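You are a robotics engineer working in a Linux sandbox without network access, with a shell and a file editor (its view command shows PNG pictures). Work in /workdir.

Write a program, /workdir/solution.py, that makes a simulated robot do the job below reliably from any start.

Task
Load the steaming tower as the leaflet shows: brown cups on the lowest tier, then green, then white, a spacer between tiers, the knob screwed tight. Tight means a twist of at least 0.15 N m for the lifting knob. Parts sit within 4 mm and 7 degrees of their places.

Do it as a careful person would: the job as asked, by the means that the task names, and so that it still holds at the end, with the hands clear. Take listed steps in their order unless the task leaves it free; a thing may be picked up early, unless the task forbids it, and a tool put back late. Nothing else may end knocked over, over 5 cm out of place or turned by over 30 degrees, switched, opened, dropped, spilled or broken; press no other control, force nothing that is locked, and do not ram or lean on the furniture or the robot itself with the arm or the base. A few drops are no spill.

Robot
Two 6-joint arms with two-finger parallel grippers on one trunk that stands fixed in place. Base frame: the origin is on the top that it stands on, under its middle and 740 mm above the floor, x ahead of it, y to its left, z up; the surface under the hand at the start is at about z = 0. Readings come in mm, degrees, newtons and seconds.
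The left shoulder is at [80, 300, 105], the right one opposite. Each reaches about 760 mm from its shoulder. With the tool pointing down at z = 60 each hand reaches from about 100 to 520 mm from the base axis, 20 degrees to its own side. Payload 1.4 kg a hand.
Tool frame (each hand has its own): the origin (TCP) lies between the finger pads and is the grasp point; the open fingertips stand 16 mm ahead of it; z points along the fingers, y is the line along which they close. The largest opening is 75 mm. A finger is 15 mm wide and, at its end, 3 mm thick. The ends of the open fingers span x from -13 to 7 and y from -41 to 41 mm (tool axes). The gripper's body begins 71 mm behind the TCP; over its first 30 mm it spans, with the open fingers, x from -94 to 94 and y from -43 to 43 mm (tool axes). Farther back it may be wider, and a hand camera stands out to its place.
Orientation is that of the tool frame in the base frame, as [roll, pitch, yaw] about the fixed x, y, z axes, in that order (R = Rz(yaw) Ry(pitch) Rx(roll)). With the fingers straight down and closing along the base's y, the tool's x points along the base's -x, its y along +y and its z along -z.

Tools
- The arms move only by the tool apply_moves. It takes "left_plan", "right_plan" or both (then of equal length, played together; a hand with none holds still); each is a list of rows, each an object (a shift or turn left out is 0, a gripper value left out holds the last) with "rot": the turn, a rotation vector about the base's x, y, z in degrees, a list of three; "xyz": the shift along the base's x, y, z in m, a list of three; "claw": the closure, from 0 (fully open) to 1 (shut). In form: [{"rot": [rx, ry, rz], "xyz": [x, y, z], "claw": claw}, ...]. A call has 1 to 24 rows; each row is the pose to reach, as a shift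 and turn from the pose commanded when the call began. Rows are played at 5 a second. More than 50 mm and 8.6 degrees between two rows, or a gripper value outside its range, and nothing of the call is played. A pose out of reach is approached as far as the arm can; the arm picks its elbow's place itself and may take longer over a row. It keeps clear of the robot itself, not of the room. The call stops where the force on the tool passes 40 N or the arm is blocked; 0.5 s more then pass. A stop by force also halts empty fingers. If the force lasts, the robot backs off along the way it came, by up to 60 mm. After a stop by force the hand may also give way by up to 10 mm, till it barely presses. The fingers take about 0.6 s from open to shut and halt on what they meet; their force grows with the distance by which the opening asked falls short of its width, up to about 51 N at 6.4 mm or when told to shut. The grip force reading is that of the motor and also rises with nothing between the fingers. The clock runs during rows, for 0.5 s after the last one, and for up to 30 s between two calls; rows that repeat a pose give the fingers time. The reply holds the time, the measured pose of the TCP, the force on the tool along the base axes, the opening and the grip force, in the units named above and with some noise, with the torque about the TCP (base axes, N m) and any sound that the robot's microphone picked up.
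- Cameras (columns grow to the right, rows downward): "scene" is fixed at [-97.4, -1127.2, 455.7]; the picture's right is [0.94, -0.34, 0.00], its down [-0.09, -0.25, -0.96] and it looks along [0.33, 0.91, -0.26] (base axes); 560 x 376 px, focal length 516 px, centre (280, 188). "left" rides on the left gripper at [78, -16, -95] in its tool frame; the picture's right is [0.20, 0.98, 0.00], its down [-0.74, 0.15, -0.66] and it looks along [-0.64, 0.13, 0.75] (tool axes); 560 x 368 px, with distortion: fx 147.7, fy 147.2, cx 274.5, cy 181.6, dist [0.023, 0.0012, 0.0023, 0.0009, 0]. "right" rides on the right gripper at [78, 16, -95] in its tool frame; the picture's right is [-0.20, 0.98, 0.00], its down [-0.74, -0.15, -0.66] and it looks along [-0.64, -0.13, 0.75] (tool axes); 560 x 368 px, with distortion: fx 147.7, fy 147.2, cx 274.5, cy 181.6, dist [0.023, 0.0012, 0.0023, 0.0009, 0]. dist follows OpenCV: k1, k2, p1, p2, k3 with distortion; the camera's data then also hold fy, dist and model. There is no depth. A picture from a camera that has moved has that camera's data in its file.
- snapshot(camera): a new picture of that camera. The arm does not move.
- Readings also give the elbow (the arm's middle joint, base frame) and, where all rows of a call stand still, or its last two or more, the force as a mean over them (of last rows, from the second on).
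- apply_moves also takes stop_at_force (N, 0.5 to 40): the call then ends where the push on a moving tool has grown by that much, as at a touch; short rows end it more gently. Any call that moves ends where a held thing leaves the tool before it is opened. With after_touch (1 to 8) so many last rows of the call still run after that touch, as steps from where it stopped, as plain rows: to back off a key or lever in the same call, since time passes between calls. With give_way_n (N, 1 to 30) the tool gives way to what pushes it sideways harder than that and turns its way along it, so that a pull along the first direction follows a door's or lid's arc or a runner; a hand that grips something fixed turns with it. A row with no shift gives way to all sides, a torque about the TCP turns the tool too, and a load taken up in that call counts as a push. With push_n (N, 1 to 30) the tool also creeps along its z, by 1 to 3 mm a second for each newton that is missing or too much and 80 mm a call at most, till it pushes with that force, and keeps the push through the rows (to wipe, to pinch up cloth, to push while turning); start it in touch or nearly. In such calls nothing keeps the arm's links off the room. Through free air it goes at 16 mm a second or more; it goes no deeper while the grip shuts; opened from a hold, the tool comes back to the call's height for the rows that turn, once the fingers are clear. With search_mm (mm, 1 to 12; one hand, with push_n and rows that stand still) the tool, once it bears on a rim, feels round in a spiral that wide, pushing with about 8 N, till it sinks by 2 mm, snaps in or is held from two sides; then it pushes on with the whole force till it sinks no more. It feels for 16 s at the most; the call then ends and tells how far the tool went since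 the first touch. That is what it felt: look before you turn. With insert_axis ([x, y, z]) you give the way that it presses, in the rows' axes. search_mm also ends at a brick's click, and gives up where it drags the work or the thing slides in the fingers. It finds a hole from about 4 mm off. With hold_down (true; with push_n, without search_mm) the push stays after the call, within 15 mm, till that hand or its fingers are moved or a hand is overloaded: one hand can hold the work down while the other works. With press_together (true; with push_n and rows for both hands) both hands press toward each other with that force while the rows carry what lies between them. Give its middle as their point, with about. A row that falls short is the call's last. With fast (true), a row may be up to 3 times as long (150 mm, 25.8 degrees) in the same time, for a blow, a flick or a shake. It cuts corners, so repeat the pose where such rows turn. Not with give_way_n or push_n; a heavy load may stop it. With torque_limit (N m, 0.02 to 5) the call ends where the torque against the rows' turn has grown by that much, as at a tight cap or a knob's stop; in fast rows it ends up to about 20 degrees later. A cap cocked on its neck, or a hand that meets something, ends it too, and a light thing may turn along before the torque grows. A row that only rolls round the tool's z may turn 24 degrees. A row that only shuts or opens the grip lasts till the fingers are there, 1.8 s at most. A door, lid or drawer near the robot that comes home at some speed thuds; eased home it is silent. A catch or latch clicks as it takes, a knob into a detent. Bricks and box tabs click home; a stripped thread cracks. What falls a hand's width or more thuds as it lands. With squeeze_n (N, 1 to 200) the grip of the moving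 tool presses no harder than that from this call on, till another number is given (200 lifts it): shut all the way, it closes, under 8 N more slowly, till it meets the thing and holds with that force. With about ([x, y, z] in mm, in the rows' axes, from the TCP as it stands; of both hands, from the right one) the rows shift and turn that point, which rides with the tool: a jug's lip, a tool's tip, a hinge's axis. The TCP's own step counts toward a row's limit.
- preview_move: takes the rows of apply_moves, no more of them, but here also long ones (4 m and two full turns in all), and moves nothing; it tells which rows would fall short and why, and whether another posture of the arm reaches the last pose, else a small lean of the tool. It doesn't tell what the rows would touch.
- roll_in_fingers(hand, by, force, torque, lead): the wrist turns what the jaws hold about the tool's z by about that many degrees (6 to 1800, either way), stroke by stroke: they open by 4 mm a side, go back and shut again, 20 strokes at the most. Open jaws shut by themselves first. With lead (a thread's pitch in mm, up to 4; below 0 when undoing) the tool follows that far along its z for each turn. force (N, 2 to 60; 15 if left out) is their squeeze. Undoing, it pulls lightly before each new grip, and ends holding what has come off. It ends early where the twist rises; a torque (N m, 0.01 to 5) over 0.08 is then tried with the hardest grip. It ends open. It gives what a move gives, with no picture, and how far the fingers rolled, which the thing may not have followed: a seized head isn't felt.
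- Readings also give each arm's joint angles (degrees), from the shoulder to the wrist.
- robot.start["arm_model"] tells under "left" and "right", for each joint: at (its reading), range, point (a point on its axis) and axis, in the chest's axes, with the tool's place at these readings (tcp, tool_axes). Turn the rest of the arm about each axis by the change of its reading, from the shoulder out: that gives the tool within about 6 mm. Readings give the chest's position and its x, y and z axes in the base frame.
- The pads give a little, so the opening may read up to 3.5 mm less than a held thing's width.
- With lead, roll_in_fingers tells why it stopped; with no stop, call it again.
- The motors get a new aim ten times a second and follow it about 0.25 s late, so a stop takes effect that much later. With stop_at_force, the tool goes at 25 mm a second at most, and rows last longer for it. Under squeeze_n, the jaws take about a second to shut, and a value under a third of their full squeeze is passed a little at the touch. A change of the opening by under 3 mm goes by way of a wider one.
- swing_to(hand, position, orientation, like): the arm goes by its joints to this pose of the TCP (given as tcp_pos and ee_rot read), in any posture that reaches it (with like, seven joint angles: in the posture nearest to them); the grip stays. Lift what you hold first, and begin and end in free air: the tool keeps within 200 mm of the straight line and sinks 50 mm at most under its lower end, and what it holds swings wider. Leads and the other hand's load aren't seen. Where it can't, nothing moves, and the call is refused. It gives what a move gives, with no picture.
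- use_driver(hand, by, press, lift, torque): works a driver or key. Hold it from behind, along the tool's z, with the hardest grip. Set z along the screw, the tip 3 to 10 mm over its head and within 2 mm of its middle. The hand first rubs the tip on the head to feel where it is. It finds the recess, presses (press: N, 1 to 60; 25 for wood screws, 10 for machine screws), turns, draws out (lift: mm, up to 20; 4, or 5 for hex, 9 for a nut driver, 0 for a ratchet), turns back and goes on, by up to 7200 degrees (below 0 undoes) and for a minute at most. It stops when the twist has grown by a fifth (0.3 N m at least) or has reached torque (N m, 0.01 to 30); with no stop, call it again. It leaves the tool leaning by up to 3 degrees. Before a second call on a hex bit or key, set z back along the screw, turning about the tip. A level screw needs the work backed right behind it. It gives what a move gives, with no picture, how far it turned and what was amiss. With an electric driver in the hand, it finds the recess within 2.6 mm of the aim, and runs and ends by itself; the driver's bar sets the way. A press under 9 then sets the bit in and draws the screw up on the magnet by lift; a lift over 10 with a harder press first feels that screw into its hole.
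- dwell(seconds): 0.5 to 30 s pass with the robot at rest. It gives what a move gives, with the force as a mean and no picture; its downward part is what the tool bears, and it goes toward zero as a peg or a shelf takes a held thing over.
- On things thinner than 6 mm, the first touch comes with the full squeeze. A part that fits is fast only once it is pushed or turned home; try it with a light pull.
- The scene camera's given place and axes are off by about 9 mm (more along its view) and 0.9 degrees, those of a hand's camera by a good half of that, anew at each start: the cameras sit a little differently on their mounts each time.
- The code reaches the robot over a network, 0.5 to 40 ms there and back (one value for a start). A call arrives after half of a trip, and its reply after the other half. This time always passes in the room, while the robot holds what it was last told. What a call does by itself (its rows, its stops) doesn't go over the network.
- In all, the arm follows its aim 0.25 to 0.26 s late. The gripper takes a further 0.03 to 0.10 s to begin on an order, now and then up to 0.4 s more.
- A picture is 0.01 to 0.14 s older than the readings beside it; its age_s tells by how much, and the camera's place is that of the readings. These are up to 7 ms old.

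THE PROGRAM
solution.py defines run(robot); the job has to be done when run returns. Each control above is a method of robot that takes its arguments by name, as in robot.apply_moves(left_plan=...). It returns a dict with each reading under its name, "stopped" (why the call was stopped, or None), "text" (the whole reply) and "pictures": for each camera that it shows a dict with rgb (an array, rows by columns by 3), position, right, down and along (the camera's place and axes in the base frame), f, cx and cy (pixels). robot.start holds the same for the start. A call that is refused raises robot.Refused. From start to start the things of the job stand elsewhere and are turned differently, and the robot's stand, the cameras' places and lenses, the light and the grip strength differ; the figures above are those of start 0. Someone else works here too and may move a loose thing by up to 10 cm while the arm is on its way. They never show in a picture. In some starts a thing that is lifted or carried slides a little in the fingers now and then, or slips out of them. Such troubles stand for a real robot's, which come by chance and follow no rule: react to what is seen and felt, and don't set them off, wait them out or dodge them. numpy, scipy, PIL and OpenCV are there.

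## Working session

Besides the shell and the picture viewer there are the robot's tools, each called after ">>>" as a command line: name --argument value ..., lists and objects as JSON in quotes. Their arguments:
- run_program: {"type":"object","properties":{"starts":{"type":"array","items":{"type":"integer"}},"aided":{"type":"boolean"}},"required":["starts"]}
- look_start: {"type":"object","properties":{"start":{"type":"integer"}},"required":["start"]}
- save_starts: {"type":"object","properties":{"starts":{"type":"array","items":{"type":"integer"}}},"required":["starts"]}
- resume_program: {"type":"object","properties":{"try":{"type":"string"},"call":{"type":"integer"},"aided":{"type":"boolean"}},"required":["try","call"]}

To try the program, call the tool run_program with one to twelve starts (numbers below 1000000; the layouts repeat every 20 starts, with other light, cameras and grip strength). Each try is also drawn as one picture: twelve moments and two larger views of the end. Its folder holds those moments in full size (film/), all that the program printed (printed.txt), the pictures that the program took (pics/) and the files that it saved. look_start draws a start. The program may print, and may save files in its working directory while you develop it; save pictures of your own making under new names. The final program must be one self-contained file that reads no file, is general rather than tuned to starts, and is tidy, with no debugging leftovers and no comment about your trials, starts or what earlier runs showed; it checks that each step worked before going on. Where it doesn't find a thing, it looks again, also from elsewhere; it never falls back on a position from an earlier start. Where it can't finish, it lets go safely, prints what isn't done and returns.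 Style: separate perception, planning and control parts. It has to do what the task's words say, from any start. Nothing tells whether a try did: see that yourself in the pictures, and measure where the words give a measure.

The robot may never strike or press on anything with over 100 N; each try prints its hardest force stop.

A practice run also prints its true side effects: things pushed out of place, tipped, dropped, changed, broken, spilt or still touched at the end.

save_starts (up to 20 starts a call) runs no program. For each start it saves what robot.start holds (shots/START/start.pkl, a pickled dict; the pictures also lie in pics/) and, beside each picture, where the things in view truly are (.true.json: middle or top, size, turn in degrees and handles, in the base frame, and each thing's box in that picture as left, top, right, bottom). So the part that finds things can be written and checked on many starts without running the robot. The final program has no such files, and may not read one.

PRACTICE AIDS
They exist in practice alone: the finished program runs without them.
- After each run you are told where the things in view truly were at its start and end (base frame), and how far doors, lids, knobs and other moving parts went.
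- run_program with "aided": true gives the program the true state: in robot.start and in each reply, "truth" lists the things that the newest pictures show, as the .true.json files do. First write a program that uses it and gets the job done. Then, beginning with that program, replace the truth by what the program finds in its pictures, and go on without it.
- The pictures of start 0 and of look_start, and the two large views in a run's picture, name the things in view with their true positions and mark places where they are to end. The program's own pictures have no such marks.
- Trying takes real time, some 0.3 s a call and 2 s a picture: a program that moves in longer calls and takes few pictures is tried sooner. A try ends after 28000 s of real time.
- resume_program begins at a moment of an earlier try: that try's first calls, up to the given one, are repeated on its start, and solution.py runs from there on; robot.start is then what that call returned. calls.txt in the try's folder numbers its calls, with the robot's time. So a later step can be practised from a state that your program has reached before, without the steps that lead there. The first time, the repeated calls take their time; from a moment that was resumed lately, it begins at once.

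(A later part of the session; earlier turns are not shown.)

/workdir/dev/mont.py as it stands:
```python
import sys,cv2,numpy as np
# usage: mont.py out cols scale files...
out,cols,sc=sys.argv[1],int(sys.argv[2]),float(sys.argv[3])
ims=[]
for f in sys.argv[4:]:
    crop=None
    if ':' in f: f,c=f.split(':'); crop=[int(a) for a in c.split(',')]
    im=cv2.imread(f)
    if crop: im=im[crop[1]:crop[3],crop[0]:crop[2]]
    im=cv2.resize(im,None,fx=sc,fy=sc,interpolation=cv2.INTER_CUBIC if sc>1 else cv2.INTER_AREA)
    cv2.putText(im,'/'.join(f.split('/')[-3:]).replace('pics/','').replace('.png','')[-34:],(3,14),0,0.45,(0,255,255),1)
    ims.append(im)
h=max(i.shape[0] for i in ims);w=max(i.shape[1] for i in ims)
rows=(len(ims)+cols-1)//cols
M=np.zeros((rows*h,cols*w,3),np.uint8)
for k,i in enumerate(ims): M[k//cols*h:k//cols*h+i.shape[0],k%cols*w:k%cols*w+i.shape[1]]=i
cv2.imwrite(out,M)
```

View /workdir/v/a.png

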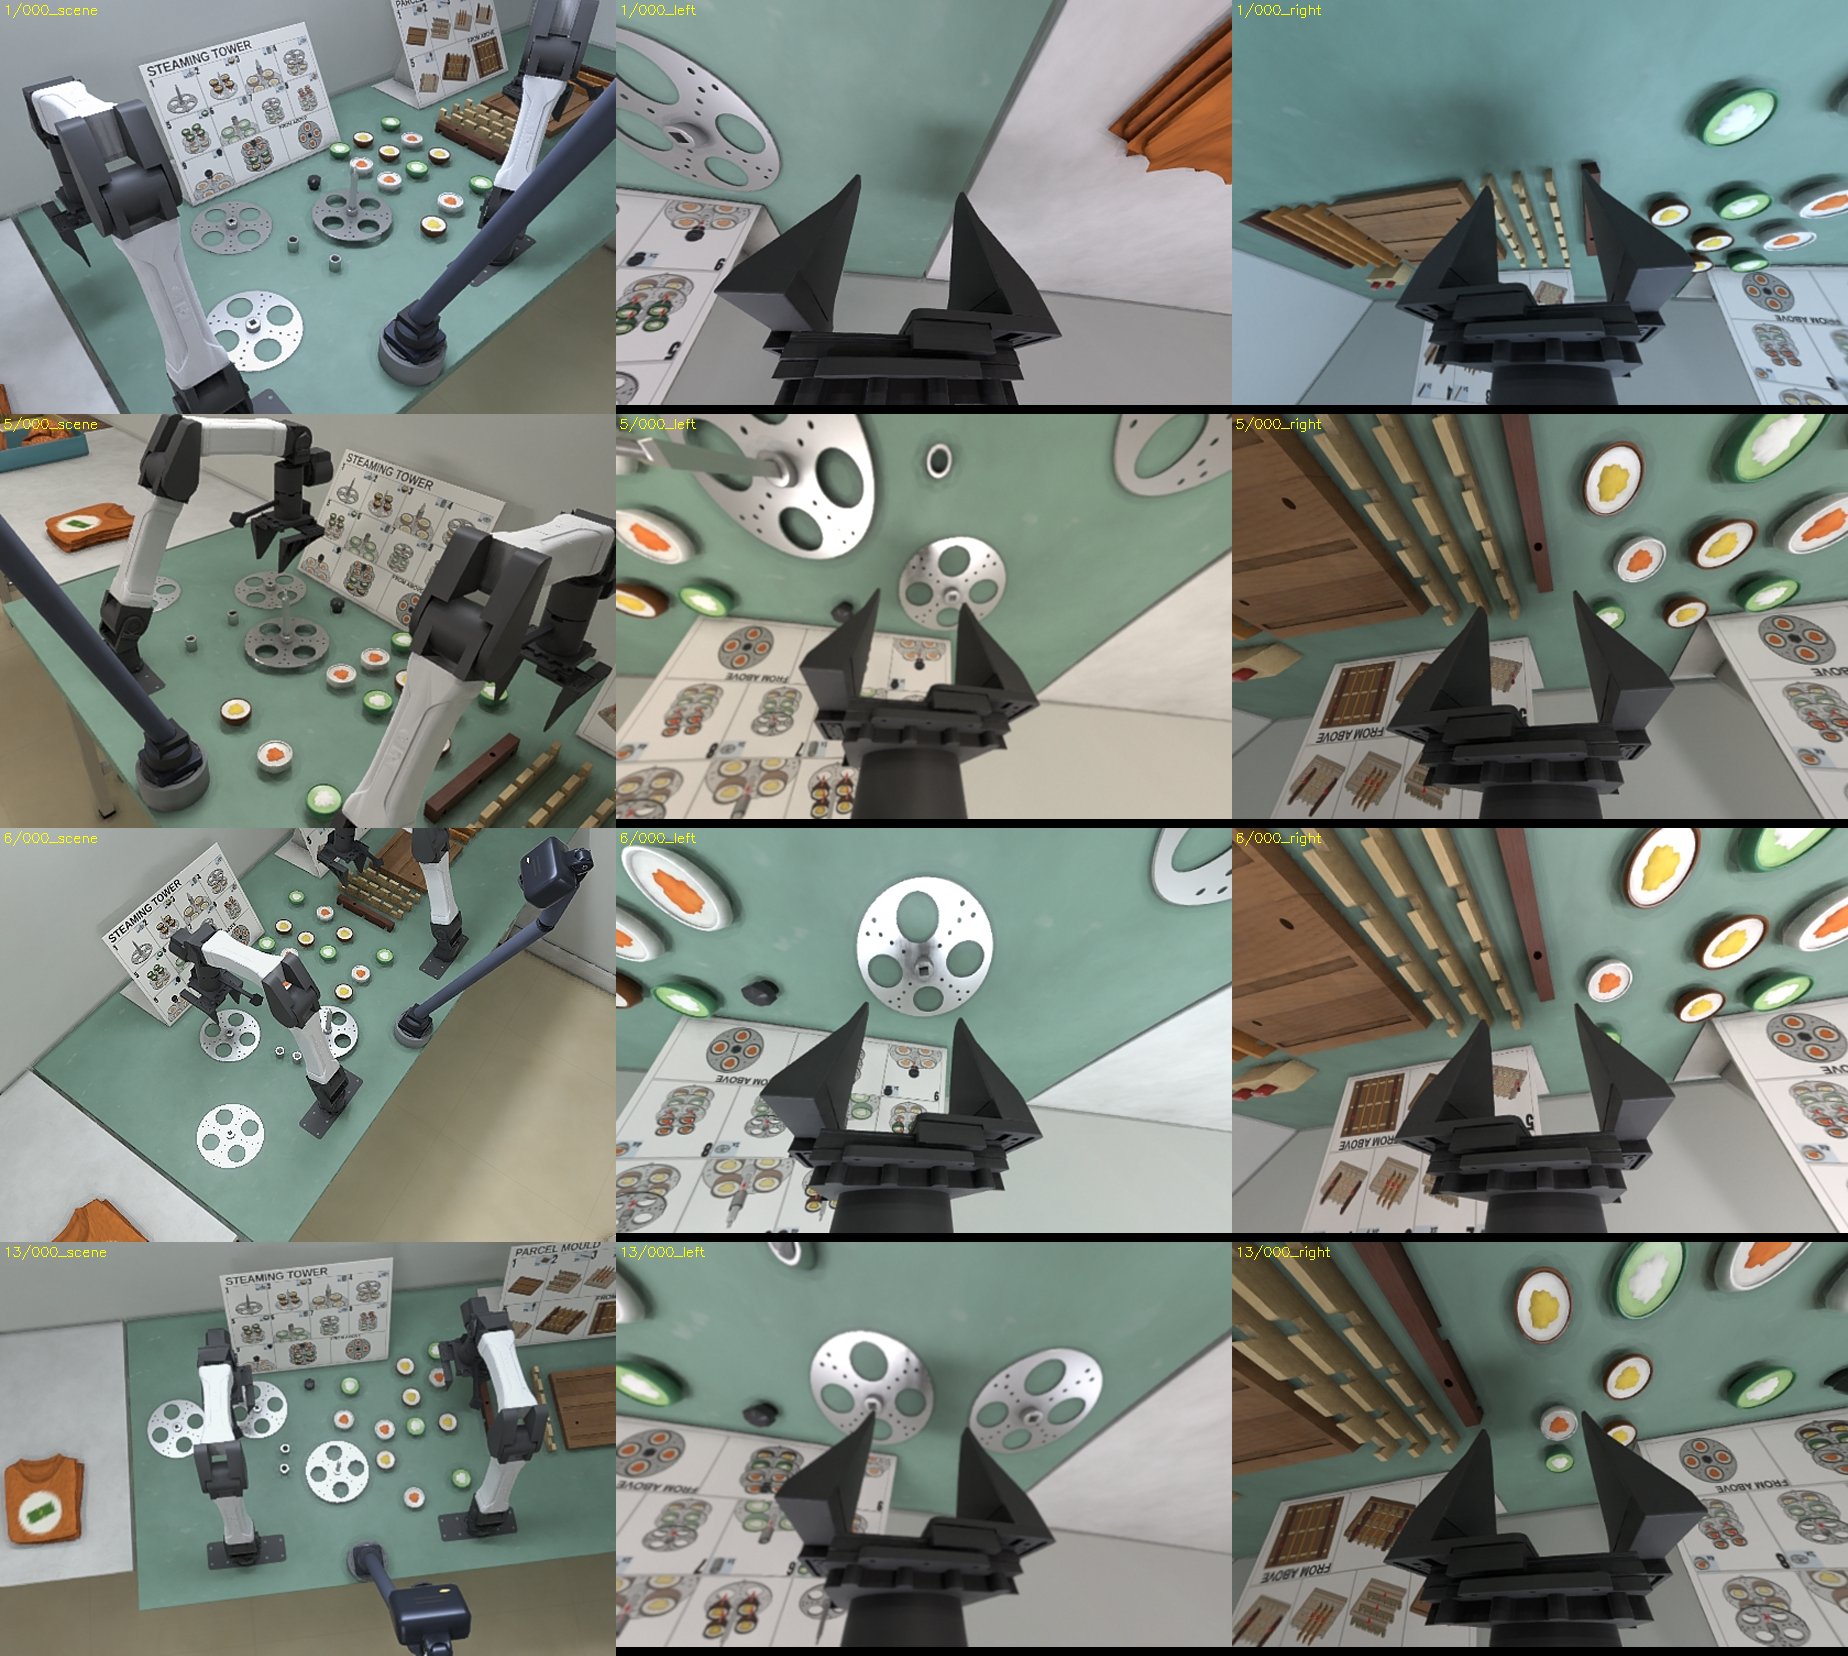

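```bash
cd /workdir; cat > dev/cams.py <<'E'
import pickle,numpy as np,sys
from scipy.spatial.transform import Rotation as R
np.set_printoptions(precision=2,suppress=True,linewidth=200)
for s in map(int,sys.argv[1:]):
    d=pickle.load(open(f'shots/{s}/start.pkl','rb'))
    p=d['pictures']['scene']
    print(s,'scene',p['position'],p['along'],p['f'],p['rgb'].shape,p.get('dist'),list(d['pictures']))
    for h in ['left','right']:
        p=d['pictures'][h]; Rt=R.from_euler('xyz',d[h+'_ee_rot'],degrees=True).as_matrix()
        print('    ',h,d[h+'_tcp_pos'],Rt.T@(p['position']-d[h+'_tcp_pos']),Rt.T@p['along'],Rt.T@p['right'],p['f'],p.get('fy'),p['cx'],p['cy'],p.get('dist'),p.get('model'),p['rgb'].shape[:2])
E
python3 dev/cams.py $(seq 0 19);python3 dev/mont.py v/a.png 4 0.85 $(for s in $(seq 0 19); do echo shots/$s/pics/000_scene.png; done)
```

```text
0 scene [  -97.4 -1127.2   455.7] [ 0.33  0.91 -0.26] 516.5 (376, 560, 3) None ['scene', 'right', 'left']
     left [399.1, 292.8, 111.0] [ 77.16 -15.74 -93.53] [-0.64  0.13  0.75] [0.2  0.98 0.  ] 147.7 147.2 274.5 181.6 [0.02 0.   0.   0.   0.  ] radial (368, 560)
     right [397.9, -293.4, 120.7] [ 78.2   16.11 -95.54] [-0.64 -0.13  0.75] [-0.2   0.98 -0.  ] 147.7 147.2 274.5 181.6 [0.02 0.   0.   0.   0.  ] radial (368, 560)
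1 scene [-267.1  430.4  682.7] [ 0.61 -0.5  -0.61] 470.4 (376, 560, 3) None ['scene', 'right', 'left']
     left [397.9, 293.5, 113.2] [ 78.46 -17.17 -93.62] [-0.64  0.13  0.75] [ 0.2   0.98 -0.  ] 147.7 147.2 274.5 181.6 [0.02 0.   0.   0.   0.  ] radial (368, 560)
     right [193.1, -629.2, 116.7] [ 77.74  16.62 -95.58] [-0.64 -0.13  0.75] [-0.2   0.98 -0.  ] 147.7 147.2 274.5 181.6 [0.02 0.   0.   0.   0.  ] radial (368, 560)
2 scene [-78.5 391.6 969. ] [ 0.37 -0.5  -0.78] 516.5 (376, 560, 3) None ['scene', 'right', 'left']
     left [395.0, 293.3, 116.1] [ 78.16 -16.04 -93.4 ] [-0.64  0.13  0.75] [0.2  0.98 0.  ] 147.7 147.2 274.5 181.6 [0.02 0.   0.   0.   0.  ] radial (368, 560)
     right [164.0, -536.3, 122.3] [ 77.17  16.15 -95.54] [-0.64 -0.13  0.75] [-0.2   0.98  0.  ] 147.7 147.2 274.5 181.6 [0.02 0.   0.   0.   0.  ] radial (368, 560)
3 scene [  5.5 556.4 941.4] [ 0.26 -0.49 -0.83] 376.4 (376, 560, 3) None ['scene', 'right', 'left']
     left [397.6, 293.7, 113.0] [ 76.87 -15.65 -93.82] [-0.64  0.13  0.75] [0.2  0.98 0.  ] 147.7 147.2 274.5 181.6 [0.02 0.   0.   0.   0.  ] radial (368, 560)
     right [397.5, -294.2, 121.1] [ 78.19  15.86 -95.16] [-0.64 -0.13  0.75] [-0.2   0.98 -0.  ] 147.7 147.2 274.5 181.6 [0.02 0.   0.   0.   0.  ] radial (368, 560)
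4 scene [-120.   838.7 1154.6] [ 0.28 -0.55 -0.78] 490.4 (376, 560, 3) None ['scene', 'right', 'left']
     left [397.3, 293.0, 112.6] [ 77.8  -17.14 -94.03] [-0.64  0.13  0.75] [ 0.2   0.98 -0.  ] 147.7 147.2 274.5 181.6 [0.02 0.   0.   0.   0.  ] radial (368, 560)
     right [398.8, -294.3, 121.1] [ 77.68  16.47 -95.4 ] [-0.64 -0.13  0.75] [-0.2   0.98 -0.  ] 147.7 147.2 274.5 181.6 [0.02 0.   0.   0.   0.  ] radial (368, 560)
5 scene [-208.6 -535.1  643.8] [ 0.53  0.64 -0.56] 501.6 (376, 560, 3) None ['scene', 'right', 'left']
     left [397.7, 292.6, 115.2] [ 77.03 -16.66 -92.92] [-0.64  0.13  0.75] [0.2  0.98 0.  ] 147.7 147.2 274.5 181.6 [0.02 0.   0.   0.   0.  ] radial (368, 560)
     right [397.5, -293.8, 121.1] [ 78.17  16.33 -95.23] [-0.64 -0.13  0.75] [-0.2   0.98  0.  ] 147.7 147.2 274.5 181.6 [0.02 0.   0.   0.   0.  ] radial (368, 560)
6 scene [-193.2  793.5 1275.8] [ 0.29 -0.41 -0.86] 494.0 (376, 560, 3) None ['scene', 'right', 'left']
     left [397.7, 292.8, 113.2] [ 78.42 -15.43 -93.79] [-0.64  0.13  0.75] [ 0.2   0.98 -0.  ] 147.7 147.2 274.5 181.6 [0.02 0.   0.   0.   0.  ] radial (368, 560)
     right [398.0, -294.4, 121.5] [ 77.72  15.77 -95.33] [-0.64 -0.13  0.75] [-0.2   0.98 -0.  ] 147.7 147.2 274.5 181.6 [0.02 0.   0.   0.   0.  ] radial (368, 560)
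7 scene [-48.2 337.  904.8] [ 0.35 -0.45 -0.82] 421.6 (376, 560, 3) None ['scene', 'right', 'left']
     left [398.0, 294.0, 113.5] [ 78.91 -16.28 -94.15] [-0.64  0.13  0.75] [ 0.2   0.98 -0.  ] 147.7 147.2 274.5 181.6 [0.02 0.   0.   0.   0.  ] radial (368, 560)
     right [168.0, -533.4, 122.3] [ 77.37  15.84 -95.36] [-0.64 -0.13  0.76] [-0.2   0.98 -0.  ] 147.7 147.2 274.5 181.6 [0.02 0.   0.   0.   0.  ] radial (368, 560)
8 scene [-197.3 -457.4  782.2] [ 0.4   0.63 -0.67] 489.0 (376, 560, 3) None ['scene', 'right', 'left']
     left [398.0, 292.8, 113.1] [ 78.41 -15.91 -94.12] [-0.64  0.13  0.76] [0.2  0.98 0.  ] 147.7 147.2 274.5 181.6 [0.02 0.   0.   0.   0.  ] radial (368, 560)
     right [397.9, -294.1, 121.1] [ 77.85  15.9  -95.3 ] [-0.64 -0.13  0.76] [-0.2   0.98  0.  ] 147.7 147.2 274.5 181.6 [0.02 0.   0.   0.   0.  ] radial (368, 560)
9 scene [ -39.3  569.8 1380.5] [ 0.22 -0.25 -0.94] 496.7 (376, 560, 3) None ['scene', 'right', 'left']
     left [397.7, 292.7, 112.8] [ 78.38 -16.41 -93.97] [-0.64  0.13  0.75] [ 0.2   0.98 -0.  ] 147.7 147.2 274.5 181.6 [0.02 0.   0.   0.   0.  ] radial (368, 560)
     right [397.5, -293.6, 121.5] [ 77.55  15.98 -95.48] [-0.64 -0.13  0.75] [-0.2   0.98 -0.  ] 147.7 147.2 274.5 181.6 [0.02 0.   0.   0.   0.  ] radial (368, 560)
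10 scene [ -263.8 -1200.9   479.2] [ 0.48  0.84 -0.27] 516.5 (376, 560, 3) None ['scene', 'right', 'left']
     left [398.2, 292.4, 112.3] [ 77.97 -17.1  -93.97] [-0.64  0.14  0.75] [ 0.2   0.98 -0.  ] 147.7 147.2 274.5 181.6 [0.02 0.   0.   0.   0.  ] radial (368, 560)
     right [398.6, -293.9, 121.0] [ 77.73  16.53 -95.29] [-0.64 -0.13  0.76] [-0.2   0.98 -0.  ] 147.7 147.2 274.5 181.6 [0.02 0.   0.   0.   0.  ] radial (368, 560)
11 scene [-502.9 -785.4  850.3] [ 0.57  0.59 -0.57] 516.5 (376, 560, 3) None ['scene', 'right', 'left']
     left [397.7, 293.8, 112.8] [ 77.14 -15.68 -93.81] [-0.64  0.13  0.75] [ 0.2   0.98 -0.  ] 147.7 147.2 274.5 181.6 [0.02 0.   0.   0.   0.  ] radial (368, 560)
     right [399.2, -294.0, 121.2] [ 78.34  16.06 -95.27] [-0.64 -0.13  0.75] [-0.2   0.98 -0.  ] 147.7 147.2 274.5 181.6 [0.02 0.   0.   0.   0.  ] radial (368, 560)
12 scene [-214.2 -319.5  811.4] [ 0.46  0.49 -0.74] 419.9 (376, 560, 3) None ['scene', 'right', 'left']
     left [396.7, 294.0, 105.7] [ 77.83 -16.78 -93.99] [-0.64  0.13  0.75] [0.2  0.98 0.  ] 147.7 147.2 274.5 181.6 [0.02 0.   0.   0.   0.  ] radial (368, 560)
     right [398.3, -293.3, 124.6] [ 77.47  16.2  -95.24] [-0.64 -0.13  0.76] [-0.2   0.98 -0.  ] 147.7 147.2 274.5 181.6 [0.02 0.   0.   0.   0.  ] radial (368, 560)
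13 scene [ -66.   161.5 1476.5] [ 0.26 -0.03 -0.97] 516.5 (376, 560, 3) None ['scene', 'right', 'left']
     left [397.8, 293.0, 113.0] [ 77.65 -15.68 -94.12] [-0.64  0.13  0.75] [0.2  0.98 0.  ] 147.7 147.2 274.5 181.6 [0.02 0.   0.   0.   0.  ] radial (368, 560)
     right [398.8, -293.4, 121.6] [ 77.74  15.93 -95.25] [-0.64 -0.14  0.75] [-0.2   0.98  0.  ] 147.7 147.2 274.5 181.6 [0.02 0.   0.   0.   0.  ] radial (368, 560)
14 scene [ -70.1  116.6 1410.1] [ 0.25 -0.02 -0.97] 516.5 (376, 560, 3) None ['scene', 'right', 'left']
     left [397.3, 293.0, 113.5] [ 78.86 -16.16 -93.54] [-0.64  0.13  0.75] [0.2  0.98 0.  ] 147.7 147.2 274.5 181.6 [0.02 0.   0.   0.   0.  ] radial (368, 560)
     right [398.4, -294.3, 121.7] [ 77.76  16.24 -95.53] [-0.64 -0.14  0.75] [-0.2   0.98  0.  ] 147.7 147.2 274.5 181.6 [0.02 0.   0.   0.   0.  ] radial (368, 560)
15 scene [-101.3  436.3  870.8] [ 0.37 -0.51 -0.78] 401.2 (376, 560, 3) None ['scene', 'right', 'left']
     left [398.6, 293.7, 113.5] [ 77.34 -16.61 -93.74] [-0.64  0.13  0.75] [ 0.2   0.98 -0.  ] 147.7 147.2 274.5 181.6 [0.02 0.   0.   0.   0.  ] radial (368, 560)
     right [181.6, -528.7, 122.4] [ 78.21  16.16 -95.4 ] [-0.64 -0.13  0.75] [-0.2   0.98 -0.  ] 147.7 147.2 274.5 181.6 [0.02 0.   0.   0.   0.  ] radial (368, 560)
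16 scene [-323.2  697.1 1123.5] [ 0.43 -0.49 -0.76] 516.5 (376, 560, 3) None ['scene', 'right', 'left']
     left [397.6, 292.9, 112.3] [ 78.43 -16.34 -94.27] [-0.64  0.13  0.76] [ 0.2   0.98 -0.  ] 147.7 147.2 274.5 181.6 [0.02 0.   0.   0.   0.  ] radial (368, 560)
     right [398.7, -293.8, 121.0] [ 77.49  16.44 -95.37] [-0.64 -0.13  0.76] [-0.2   0.98  0.  ] 147.7 147.2 274.5 181.6 [0.02 0.   0.   0.   0.  ] radial (368, 560)
17 scene [ 104.1  110.5 1058.6] [ 0.17 -0.08 -0.98] 380.1 (376, 560, 3) None ['scene', 'right', 'left']
     left [396.9, 293.3, 111.9] [ 78.15 -15.14 -93.73] [-0.64  0.13  0.75] [ 0.2   0.98 -0.  ] 147.7 147.2 274.5 181.6 [0.02 0.   0.   0.   0.  ] radial (368, 560)
     right [399.2, -293.0, 121.1] [ 77.76  16.23 -95.25] [-0.64 -0.13  0.75] [-0.2   0.98 -0.  ] 147.7 147.2 274.5 181.6 [0.02 0.   0.   0.   0.  ] radial (368, 560)
18 scene [  95.3   83.3 1119.9] [ 0.14 -0.05 -0.99] 365.5 (376, 560, 3) None ['scene', 'right', 'left']
     left [398.6, 293.4, 113.3] [ 77.8  -16.96 -93.77] [-0.64  0.13  0.75] [0.2  0.98 0.  ] 147.7 147.2 274.5 181.6 [0.02 0.   0.   0.   0.  ] radial (368, 560)
     right [398.6, -294.2, 121.2] [ 77.74  16.57 -95.16] [-0.64 -0.13  0.75] [-0.2   0.98  0.  ] 147.7 147.2 274.5 181.6 [0.02 0.   0.   0.   0.  ] radial (368, 560)
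19 scene [-162.5  640.  1263.5] [ 0.29 -0.45 -0.84] 516.5 (376, 560, 3) None ['scene', 'right', 'left']
     left [397.6, 292.0, 112.9] [ 78.87 -16.53 -93.51] [-0.65  0.13  0.75] [0.2  0.98 0.  ] 147.7 147.2 274.5 181.6 [0.02 0.   0.   0.   0.  ] radial (368, 560)
     right [398.8, -294.2, 121.2] [ 77.68  16.7  -95.23] [-0.64 -0.14  0.75] [-0.2   0.98  0.  ] 147.7 147.2 274.5 181.6 [0.02 0.   0.   0.   0.  ] radial (368, 560)
```

View /workdir/v/a.png

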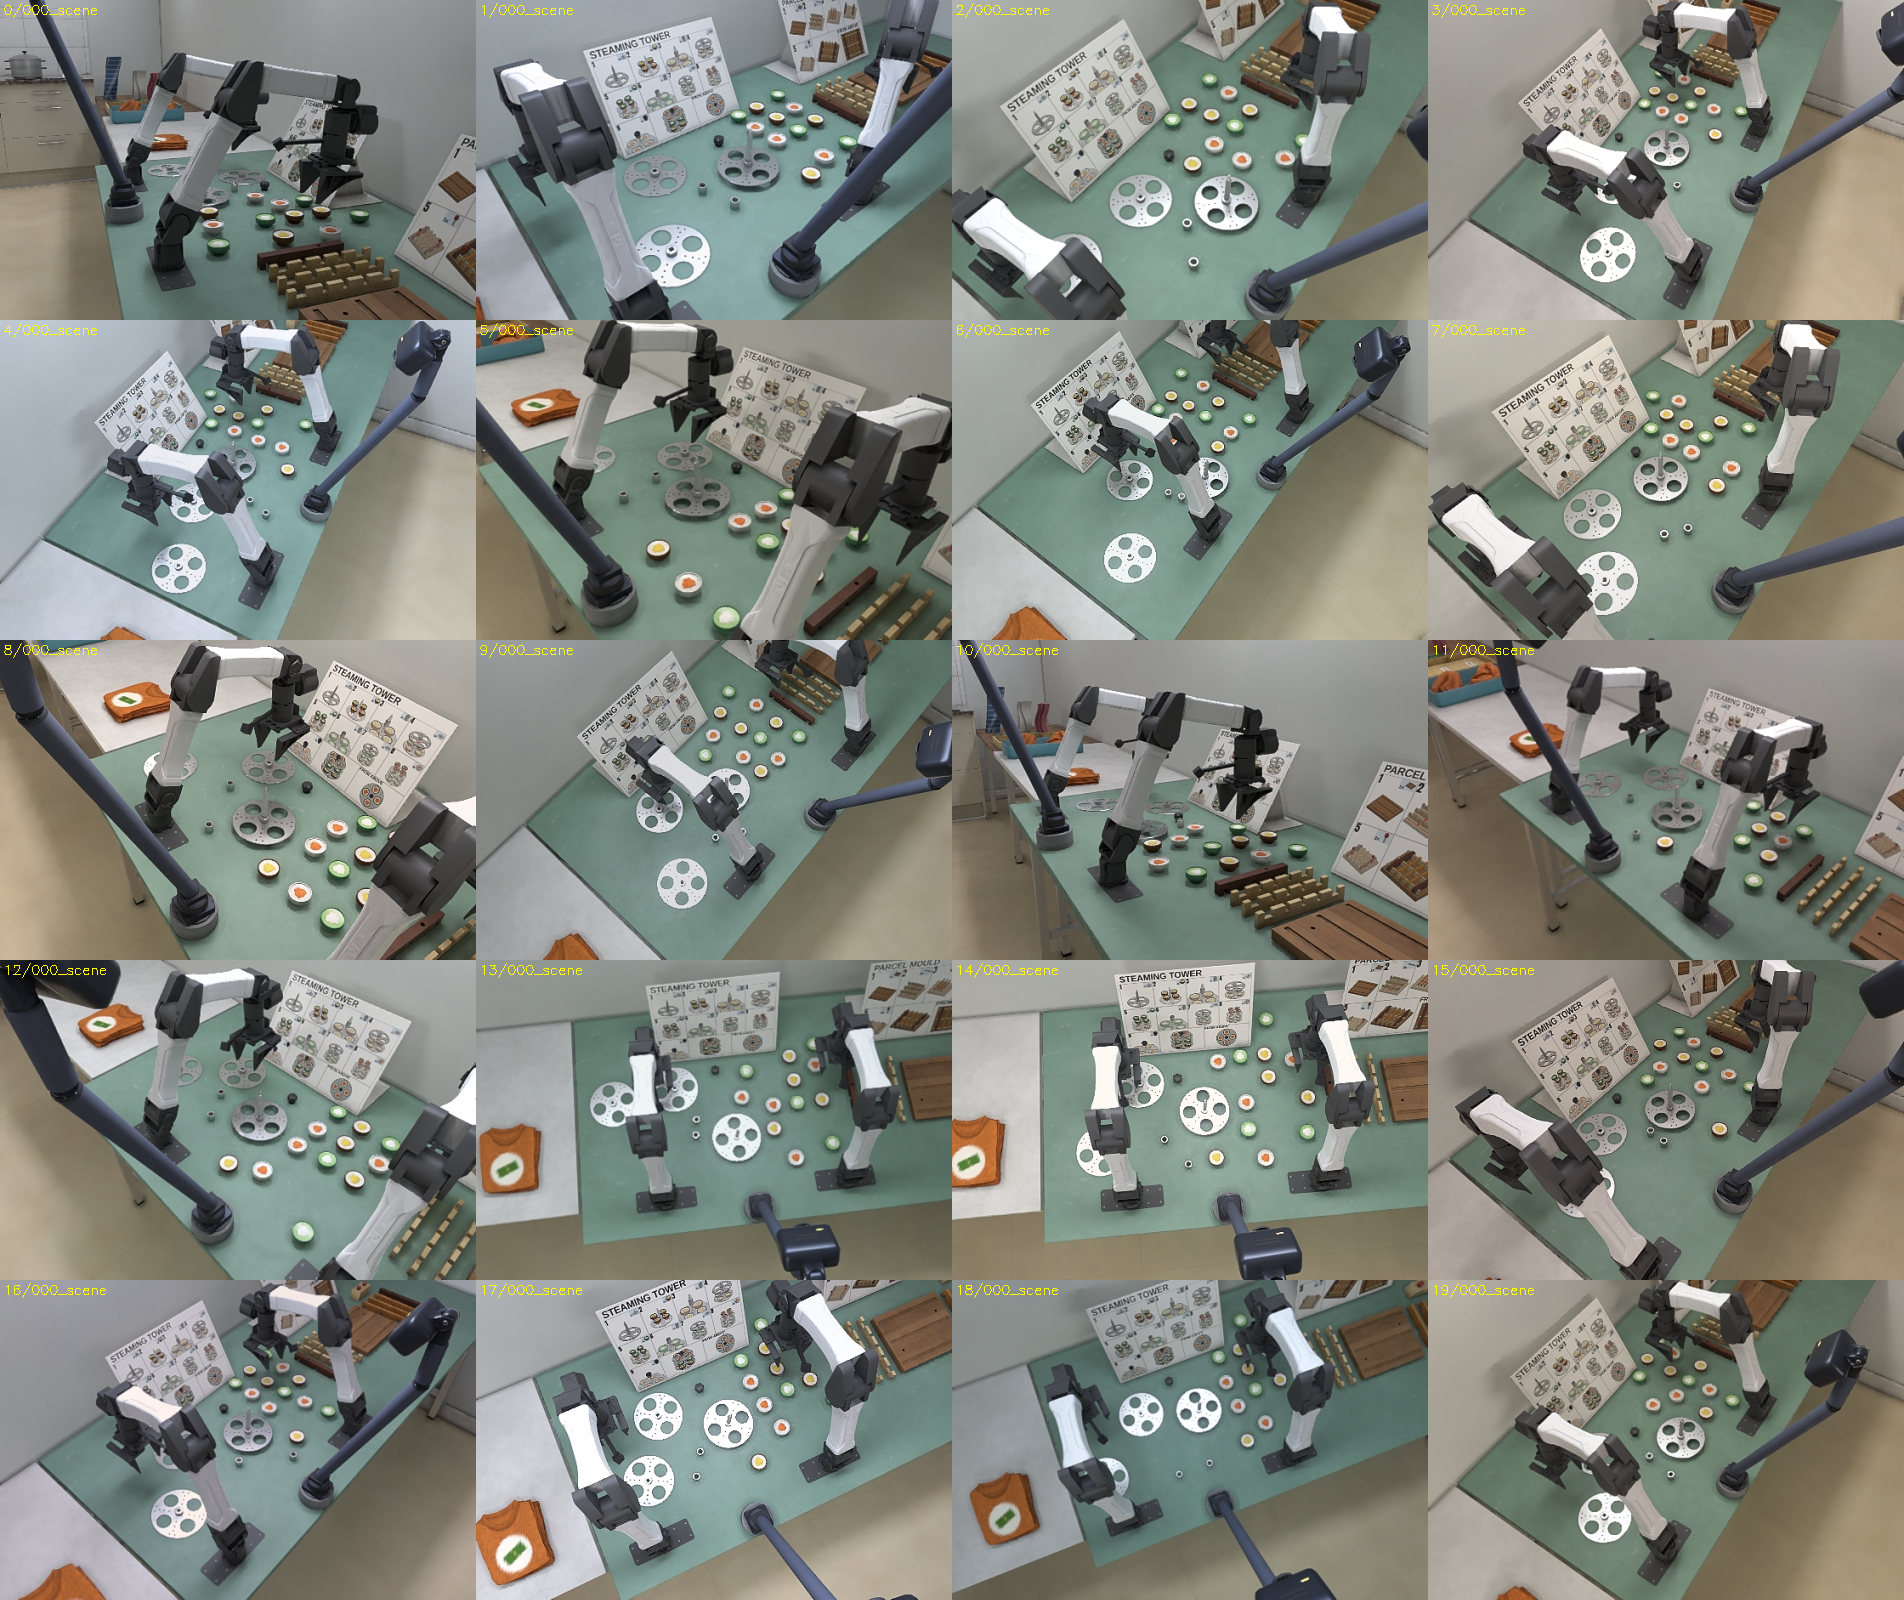

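```bash
cd /workdir; cat > solution.py <<'E'
import numpy as np, time, os, pickle
from scipy.spatial.transform import Rotation as Rot
BASE={'left':np.array([60,300.]),'right':np.array([60,-300.])}
def orient(az,tilt):
    return Rot.from_euler('z',az,degrees=True)*Rot.from_euler('y',-tilt,degrees=True)*Rot.from_euler('y',180,degrees=True)
class A:
    def __init__(s,robot): s.r=robot; s.last=robot.start; s.log=[]
    def pose(s,h): return np.array(s.last[h+'_tcp_pos']),Rot.from_euler('xyz',s.last[h+'_ee_rot'],degrees=True)
    def go(s,h,p,R,claw=None,**kw):
        p0,R0=s.pose(h); d=np.array(p)-p0; rv=(R*R0.inv()).as_rotvec(degrees=True)
        n=int(max(np.linalg.norm(d)/30,np.linalg.norm(rv)/7))+1
        rows=[{'xyz':list(d*k/n/1000),'rot':list(rv*k/n)} for k in range(1,n+1)]
        if claw is not None:
            for r in rows: r['claw']=claw
        t=time.time()
        s.last=s.r.apply_moves(**{h+'_plan':rows},**kw)
        p1,R1=s.pose(h)
        print('go',h,p,'err',np.round(p1-p,1),np.round((R1*R.inv()).as_rotvec(degrees=True),1),s.last['stopped'],s.last[h+'_joint angles'],s.last[h+'_wrist_force'],list(s.last['pictures']),round(time.time()-t,2),s.last['time_s'])
    def snap(s,c):
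        t=time.time(); r=s.r.snapshot(camera=c); print('snap',round(time.time()-t,2),r.get('time_s')); s.log.append(r); return r
def run(robot):
    print(os.getcwd(), list(robot.start))
    a=A(robot)
    a.go('left',[400,294,250],orient(0,0))
    print(a.last['text']); print(list(a.last))
    r=a.snap('left'); print(r['text'],list(r)); print(r.get('truth'))
    for y in (200,100,0):
        for z,x in ((300,600),(200,570)):
            a.go('left',[x,y,z],orient(-10,35)); a.snap('left')
    a.go('left',[400,200,250],orient(-30,0))
    a.go('left',[234,51,200],orient(-55,0)); a.snap('left')
    a.go('left',[234,51,160],orient(-55,0)); a.snap('left')
    a.go('left',[225,65,180],orient(-55,40)); a.snap('left'); a.snap('scene')
    a.go('left',[234,51,200],orient(-55,0),claw=1); a.snap('left')
    pickle.dump(a.log,open('log.pkl','wb'))
E
```

```text
(no output)
```

>>> run_program --starts '[0]' --aided true

```text
start 0: the program ran to its end; ended at 15 s after 24 calls; force stops 0; side effects: none; picture: runs/002_start0/film.png
truly, at the start (base frame, mm): tower base middle [234.0, 51.0, 66.0], turned 90.0 degrees; bean cake cup middle [333.0, -291.0, 13.0], turned 136.0 degrees; bean cake cup middle [212.0, -85.0, 13.0], turned -82.0 degrees; bean cake cup middle [499.0, -180.0, 13.0], turned 20.0 degrees; bean cake cup middle [417.0, -182.0, 13.0], turned -121.0 degrees; tier spacer middle [351.0, 104.0, 13.0], turned -79.0 degrees; cup tier middle [428.0, 238.0, 9.0], turned -79.0 degrees; pandan cake cup middle [175.0, -285.0, 13.0], turned 3.0 degrees; pandan cake cup middle [497.0, -88.0, 13.0], turned 9.0 degrees; pandan cake cup middle [335.0, -180.0, 13.0], turned 98.0 degrees; pandan cake cup middle [578.0, -240.0, 13.0], turned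 85.0 degrees; cup tier middle [207.0, 411.0, 9.0], turned 1.0 degrees; shrimp cake cup middle [450.0, -306.0, 13.0], turned -63.0 degrees; shrimp cake cup middle [375.0, -14.0, 13.0], turned 58.0 degrees; shrimp cake cup middle [195.0, -178.0, 13.0], turned -4.0 degrees; shrimp cake cup middle [417.0, -95.0, 13.0], turned -168.0 degrees
truly, at the end (base frame, mm): tower base middle [170.0, 125.0, 66.0], turned 88.0 degrees; bean cake cup middle [333.0, -291.0, 13.0], turned 136.0 degrees; bean cake cup middle [212.0, -85.0, 13.0], turned -82.0 degrees; bean cake cup middle [499.0, -180.0, 13.0], turned 20.0 degrees; bean cake cup middle [417.0, -182.0, 13.0], turned -121.0 degrees; tier spacer middle [351.0, 104.0, 13.0], turned -79.0 degrees; cup tier middle [428.0, 238.0, 9.0], turned -79.0 degrees; pandan cake cup middle [175.0, -285.0, 13.0], turned 3.0 degrees; pandan cake cup middle [497.0, -88.0, 13.0], turned 9.0 degrees; pandan cake cup middle [335.0, -180.0, 13.0], turned 98.0 degrees; pandan cake cup middle [578.0, -240.0, 13.0], turned 85.0 degrees; cup tier middle [207.0, 411.0, 9.0], turned 1.0 degrees; shrimp cake cup middle [450.0, -306.0, 13.0], turned -63.0 degrees; shrimp cake cup middle [375.0, -14.0, 13.0], turned 58.0 degrees; shrimp cake cup middle [195.0, -178.0, 13.0], turned -4.0 degrees; shrimp cake cup middle [417.0, -95.0, 13.0], turned -168.0 degrees
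tre': [578.0, -240.0, 13.0], 'size': [52.0, 52.0, 26.0], 'yaw': 85.0, 'tilt': 0, 'foot_top_z': [0.0, 26.0]}, {'name': 'cup tier', 'centre': [207.0, 411.0, 9.0], 'size': [164.0, 164.0, 17.0], 'yaw': 1.0, 'tilt': 0, 'foot_top_z': [0.0, 17.0]}, {'name': 'shrimp cake cup', 'centre': [450.0, -306.0, 13.0], 'size': [52.0, 52.0, 26.0], 'yaw': -63.0, 'tilt': 0, 'foot_top_z': [0.0, 26.0]}, {'name': 'shrimp cake cup', 'centre': [375.0, -14.0, 13.0], 'size': [52.0, 52.0, 26.0], 'yaw': 58.0, 'tilt': 0, 'foot_top_z': [0.0, 26.0]}, {'name': 'shrimp cake cup', 'centre': [195.0, -178.0, 13.0], 'size': [52.0, 52.0, 26.0], 'yaw': -4.0, 'tilt': 0, 'foot_top_z': [0.0, 26.0]}, {'name': 'shrimp cake cup', 'centre': [417.0, -95.0, 13.0], 'size': [52.0, 52.0, 26.0], 'yaw': -168.0, 'tilt': 0, 'foot_top_z': [0.0, 26.0]}]
go left [600, 200, 300] err [-189.3   88.6 -136.9] [ 1.9 31.4  9.1] None [1.3, 26.0, 0.0, 63.2, 87.2, 89.1, 1.0] [-3.4, 0.6, -2.5] [] 1.01 1.6
snap 0.88 None
go left [570, 200, 200] err [-4.2 -0.8  1.2] [-0.3  1.6  0. ] None [11.2, 44.6, 0.0, 27.3, 74.6, 90.1, 1.3] [-1.3, 1.2, -0.4] [] 2.8 3.8
snap 0.91 None
go left [600, 100, 300] err [-24.   95.5 -90.1] [-0.7 -0.9 -0.2] None [11.4, 49.0, 0.0, 17.8, 77.2, 90.3, 1.3] [-2.0, 0.7, -0.6] [] 1.14 4.5
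snap 0.94 None
go left [570, 100, 200] err [-1.3 68.7  8.2] [-0.3 -0.6 -1.2] None [14.9, 49.6, 0.0, 16.8, 78.1, 92.0, 3.0] [-1.7, 0.6, 0.7] [] 1.34 5.4
snap 1.2 None
go left [600, 0, 300] err [-31.2 168.8 -91.7] [-0.2 -0.6 -1.1] None [14.9, 50.0, 0.0, 15.9, 78.5, 92.2, 3.2] [-1.3, 1.0, -0.3] [] 1.18 6.1
snap 0.97 None
go left [570, 0, 200] err [ -3.2 161.1   7.6] [-0.2 -0.5 -1. ] None [15.8, 51.2, 0.0, 13.5, 79.8, 92.7, 4.0] [-1.0, 0.4, 0.2] [] 1.23 6.8
snap 0.9 None
go left [400, 200, 250] err [161.2 -37.2 -42.9] [-12.1 -32.4  18.5] None [15.9, 49.0, 0.0, 17.8, 79.0, 92.8, 4.1] [-1.0, 1.4, 0.1] [] 1.04 7.6
go left [234, 51, 200] err [ 92.2  24.8 -14.1] [-4.2 -7.2 11.9] None [41.5, 22.1, 0.0, 63.2, 86.8, 92.5, -1.8] [2.9, -2.8, 1.3] [] 3.28 9.9
snap 0.98 None
go left [234, 51, 160] err [0.7 4.6 2.8] [ 1.3 -0.8 -1. ] None [55.3, 17.3, 0.0, 76.1, 87.2, 91.4, -0.7] [1.5, -2.5, 0.8] [] 2.09 11.2
snap 1.27 None
go left [225, 65, 180] err [-7.4  8.7  2.8] [ 1.7  0.9 -0.2] None [55.3, -23.4, 0.0, 115.3, 49.9, 90.3, 0.0] [0.5, -1.4, 0.6] [] 2.18 12.9
snap 0.95 None
snap 0.64 None
go left [234, 51, 200] err [ 2.4 -5.3 -3.1] [-6.8 -4.4  0.2] None [55.1, 13.0, 0.0, 72.6, 86.3, 89.8, 0.2] [-1.9, 2.0, -1.8] [] 2.36 14.7
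snap 0.91 None
```

```bash
cd /workdir; ls -R runs/002_start0 | head -80; cut -c1-600 runs/002_start0/printed.txt | head -50; cut -c1-200 runs/002_start0/calls.txt
```

```text
runs/002_start0:
calls.txt
film
film.png
log.pkl
pics
printed.txt
solution.py

runs/002_start0/film:
00_0s.png
01_0s.png
02_5s.png
03_5s.png
04_5s.png
05_11s.png
06_11s.png
07_13s.png
08_13s.png
09_13s.png
10_15s.png
11_15s.png

runs/002_start0/pics:
000_left.json
000_left.png
000_right.json
000_right.png
000_scene.json
000_scene.png
002_left.json
002_left.png
004_left.json
004_left.png
006_left.json
006_left.png
008_left.json
008_left.png
011_left.json
011_left.png
013_left.json
013_left.png
015_left.json
015_left.png
018_left.json
018_left.png
021_left.json
021_left.png
023_left.json
023_left.png
024_scene.json
024_scene.png
026_left.json
026_left.png
/workdir/runs/002_start0 ['stopped', 'text', 'time_s', 'left_tcp_pos', 'left_ee_rot', 'left_wrist_force', 'left_torque', 'left_width', 'left_grasp_force', 'left_joint angles', 'left_elbow', 'right_tcp_pos', 'right_ee_rot', 'right_wrist_force', 'right_torque', 'right_width', 'right_grasp_force', 'right_joint angles', 'right_elbow', 'chest position', 'chest axes', 'truth', 'pictures', 'arm_model']
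go left [400, 294, 250] err [  1.7  -1.6 -95.6] [-1.  -1.5  0.3] None [0.7, 25.1, 0.0, 66.8, 86.5, 89.1, 1.0] [-2.7, -0.4, -1.2] [] 1.59 0.9
time_s: 0.9
left_tcp_pos: [401.7, 292.4, 154.4]
left_ee_rot: [-179.0, 1.5, -179.7]
left_wrist_force: [-2.7, -0.4, -1.2]
left_torque: [0.01, -0.07, 0.0]
left_width: 75.2
left_grasp_force: 0.0
left_joint angles: [0.7, 25.1, 0.0, 66.8, 86.5, 89.1, 1.0]
left_elbow: [192.4, 297.1, 346.9]
left hand out of reach, approached as far as the arm can: row 2 (row 2: joint 4 at its end (1 is at the shoulder); short by 15.0 mm and 0.0 degrees)
right_tcp_pos: [397.9, -293.0, 120.7]
right_ee_rot: [179.2, -1.3, 179.6]
right_wrist_force: [1.0, -0.8, -0.4]
right_torque: [0.03, 0.01, 0.03]
right_width: 75.0
right_grasp_force: 0.0
right_joint angles: [0.6, 26.0, 0.0, 73.7, 81.6, 89.1, 1.0]
right_elbow: [198.3, -299.9, 343.2]
left joints allow a turn about the tool's z of: [120.0, -120.0]
chest position: [0.0, 0.1, 104.9]
chest axes: [[1.0, 0.0, 0.0], [0.0, 1.0, 0.0], [0.0, 0.0, 1.0]]
['stopped', 'text', 'time_s', 'left_tcp_pos', 'left_ee_rot', 'left_wrist_force', 'left_torque', 'left_width', 'left_grasp_force', 'left_joint angles', 'left_elbow', 'left hand out of reach, approached as far as the arm can', 'right_tcp_pos', 'right_ee_rot', 'right_wrist_force', 'right_torque', 'right_width', 'right_grasp_force', 'right_joint angles', 'right_elbow', "left joints allow a turn about the tool's z of", 'chest position', 'chest axes', 'truth', 'pictures']
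snap 1.19 None
taken ['stopped', 'text', 'taken', 'truth', 'pictures']
[{'name': 'tower base', 'centre': [234.0, 51.0, 66.0], 'size': [164.0, 164.0, 132.0], 'yaw': 90.0, 'tilt': 0, 'foot_top_z': [0.0, 132.0]}, {'name': 'bean cake cup', 'centre': [333.0, -291.0, 13.0], 'size': [52.0, 52.0, 26.0], 'yaw': 136.0, 'tilt': 0, 'foot_top_z': [0.0, 26.0]}, {'name': 'bean cake cup', 'centre': [212.0, -85.0, 13.0], 'size': [52.0, 52.0, 26.0], 'yaw': -82.0, 'tilt': 0, 'foot_top_z': [0.0, 26.0]}, {'name': 'bean cake cup', 'centre': [499.0, -180.0, 13.0], 'size': [52.0, 52.0, 26.0], 'yaw': 20.0, 'tilt': 0, 'foot_top_z': [0.0, 26.0]}, {'name': 'bean cake cup', 'centre': [417.0,
go left [600, 200, 300] err [-189.3   88.6 -136.9] [ 1.9 31.4  9.1] None [1.3, 26.0, 0.0, 63.2, 87.2, 89.1, 1.0] [-3.4, 0.6, -2.5] [] 1.01 1.6
snap 0.88 None
go left [570, 200, 200] err [-4.2 -0.8  1.2] [-0.3  1.6  0. ] None [11.2, 44.6, 0.0, 27.3, 74.6, 90.1, 1.3] [-1.3, 1.2, -0.4] [] 2.8 3.8
snap 0.91 None
go left [600, 100, 300] err [-24.   95.5 -90.1] [-0.7 -0.9 -0.2] None [11.4, 49.0, 0.0, 17.8, 77.2, 90.3, 1.3] [-2.0, 0.7, -0.6] [] 1.14 4.5
snap 0.94 None
go left [570, 100, 200] err [-1.3 68.7  8.2] [-0.3 -0.6 -1.2] None [14.9, 49.6, 0.0, 16.8, 78.1, 92.0, 3.0] [-1.7, 0.6, 0.7] [] 1.34 5.4
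snap 1.2 None
go left [600, 0, 300] err [-31.2 168.8 -91.7] [-0.2 -0.6 -1.1] None [14.9, 50.0, 0.0, 15.9, 78.5, 92.2, 3.2] [-1.3, 1.0, -0.3] [] 1.18 6.1
snap 0.97 None
go left [570, 0, 200] err [ -3.2 161.1   7.6] [-0.2 -0.5 -1. ] None [15.8, 51.2, 0.0, 13.5, 79.8, 92.7, 4.0] [-1.0, 0.4, 0.2] [] 1.23 6.8
snap 0.9 None
go left [400, 200, 250] err [161.2 -37.2 -42.9] [-12.1 -32.4  18.5] None [15.9, 49.0, 0.0, 17.8, 79.0, 92.8, 4.1] [-1.0, 1.4, 0.1] [] 1.04 7.6
go left [234, 51, 200] err [ 92.2  24.8 -14.1] [-4.2 -7.2 11.9] None [41.5, 22.1, 0.0, 63.2, 86.8, 92.5, -1.8] [2.9, -2.8, 1.3] [] 3.28 9.9
snap 0.98 None
go left [234, 51, 160] err [0.7 4.6 2.8] [ 1.3 -0.8 -1. ] None [55.3, 17.3, 0.0, 76.1, 87.2, 91.4, -0.7] [1.5, -2.5, 0.8] [] 2.09 11.2
snap 1.27 None
go left [225, 65, 180] err [-7.4  8.7  2.8] [ 1.7  0.9 -0.2] None [55.3, -23.4, 0.0, 115.3, 49.9, 90.3, 0.0] [0.5, -1.4, 0.6] [] 2.18 12.9
snap 0.95 None
snap 0.64 None
go left [234, 51, 200] err [ 2.4 -5.3 -3.1] [-6.8 -4.4  0.2] None [55.1, 13.0, 0.0, 72.6, 86.3, 89.8, 0.2] [-1.9, 2.0, -1.8] [] 2.36 14.7
snap 0.91 None
1 0.9 s apply_moves
2 0.9 s snapshot
3 1.6 s apply_moves
4 1.6 s snapshot
5 3.8 s apply_moves
6 3.8 s snapshot
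7 4.5 s apply_moves
8 4.5 s snapshot
9 5.4 s apply_moves
10 5.4 s snapshot
11 6.1 s apply_moves
12 6.1 s snapshot
13 6.8 s apply_moves
14 6.8 s snapshot
15 7.6 s apply_moves
16 9.9 s apply_moves
17 9.9 s snapshot
18 11.2 s apply_moves
19 11.2 s snapshot
20 12.9 s apply_moves
21 12.9 s snapshot
22 12.9 s snapshot
23 14.7 s apply_moves
24 14.7 s snapshot
```

View /workdir/runs/002_start0/film.png

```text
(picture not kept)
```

```bash
cd /workdir; python3 -c "
import pickle
for r in pickle.load(open('runs/002_start0/log.pkl','rb')): print(r['truth'][0], len(r['truth']), sorted(set(t['name'] for t in r['truth'])))
" | cut -c1-120; python3 dev/mont.py v/a.png 2 1.6 runs/002_start0/pics/0{06,15,18,21,23,26}_left.png
```

```text
{'name': 'tower base', 'centre': [234.0, 51.0, 66.0], 'size': [164.0, 164.0, 132.0], 'yaw': 90.0, 'tilt': 0, 'foot_top_z
{'name': 'tower base', 'centre': [234.0, 51.0, 66.0], 'size': [164.0, 164.0, 132.0], 'yaw': 90.0, 'tilt': 0, 'foot_top_z
{'name': 'tower base', 'centre': [234.0, 51.0, 66.0], 'size': [164.0, 164.0, 132.0], 'yaw': 90.0, 'tilt': 0, 'foot_top_z
{'name': 'tower base', 'centre': [234.0, 51.0, 66.0], 'size': [164.0, 164.0, 132.0], 'yaw': 90.0, 'tilt': 0, 'foot_top_z
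{'name': 'tower base', 'centre': [234.0, 51.0, 66.0], 'size': [164.0, 164.0, 132.0], 'yaw': 90.0, 'tilt': 0, 'foot_top_z
{'name': 'tower base', 'centre': [234.0, 51.0, 66.0], 'size': [164.0, 164.0, 132.0], 'yaw': 90.0, 'tilt': 0, 'foot_top_z
{'name': 'tower base', 'centre': [234.0, 51.0, 66.0], 'size': [164.0, 164.0, 132.0], 'yaw': 90.0, 'tilt': 0, 'foot_top_z
{'name': 'tower base', 'centre': [219.0, 68.0, 66.0], 'size': [164.0, 164.0, 132.0], 'yaw': 89.0, 'tilt': 0, 'foot_top_z
{'name': 'tower base', 'centre': [170.0, 125.0, 66.0], 'size': [164.0, 164.0, 132.0], 'yaw': 88.0, 'tilt': 0, 'foot_top_
{'name': 'tower base', 'centre': [170.0, 125.0, 66.0], 'size': [164.0, 164.0, 132.0], 'yaw': 88.0, 'tilt': 0, 'foot_top_
{'name': 'tower base', 'centre': [170.0, 125.0, 66.0], 'size': [164.0, 164.0, 132.0], 'yaw': 88.0, 'tilt': 0, 'foot_top_
{'name': 'tower base', 'centre': [170.0, 125.0, 66.0], 'size': [164.0, 164.0, 132.0], 'yaw': 88.0, 'tilt': 0, 'foot_top_
```

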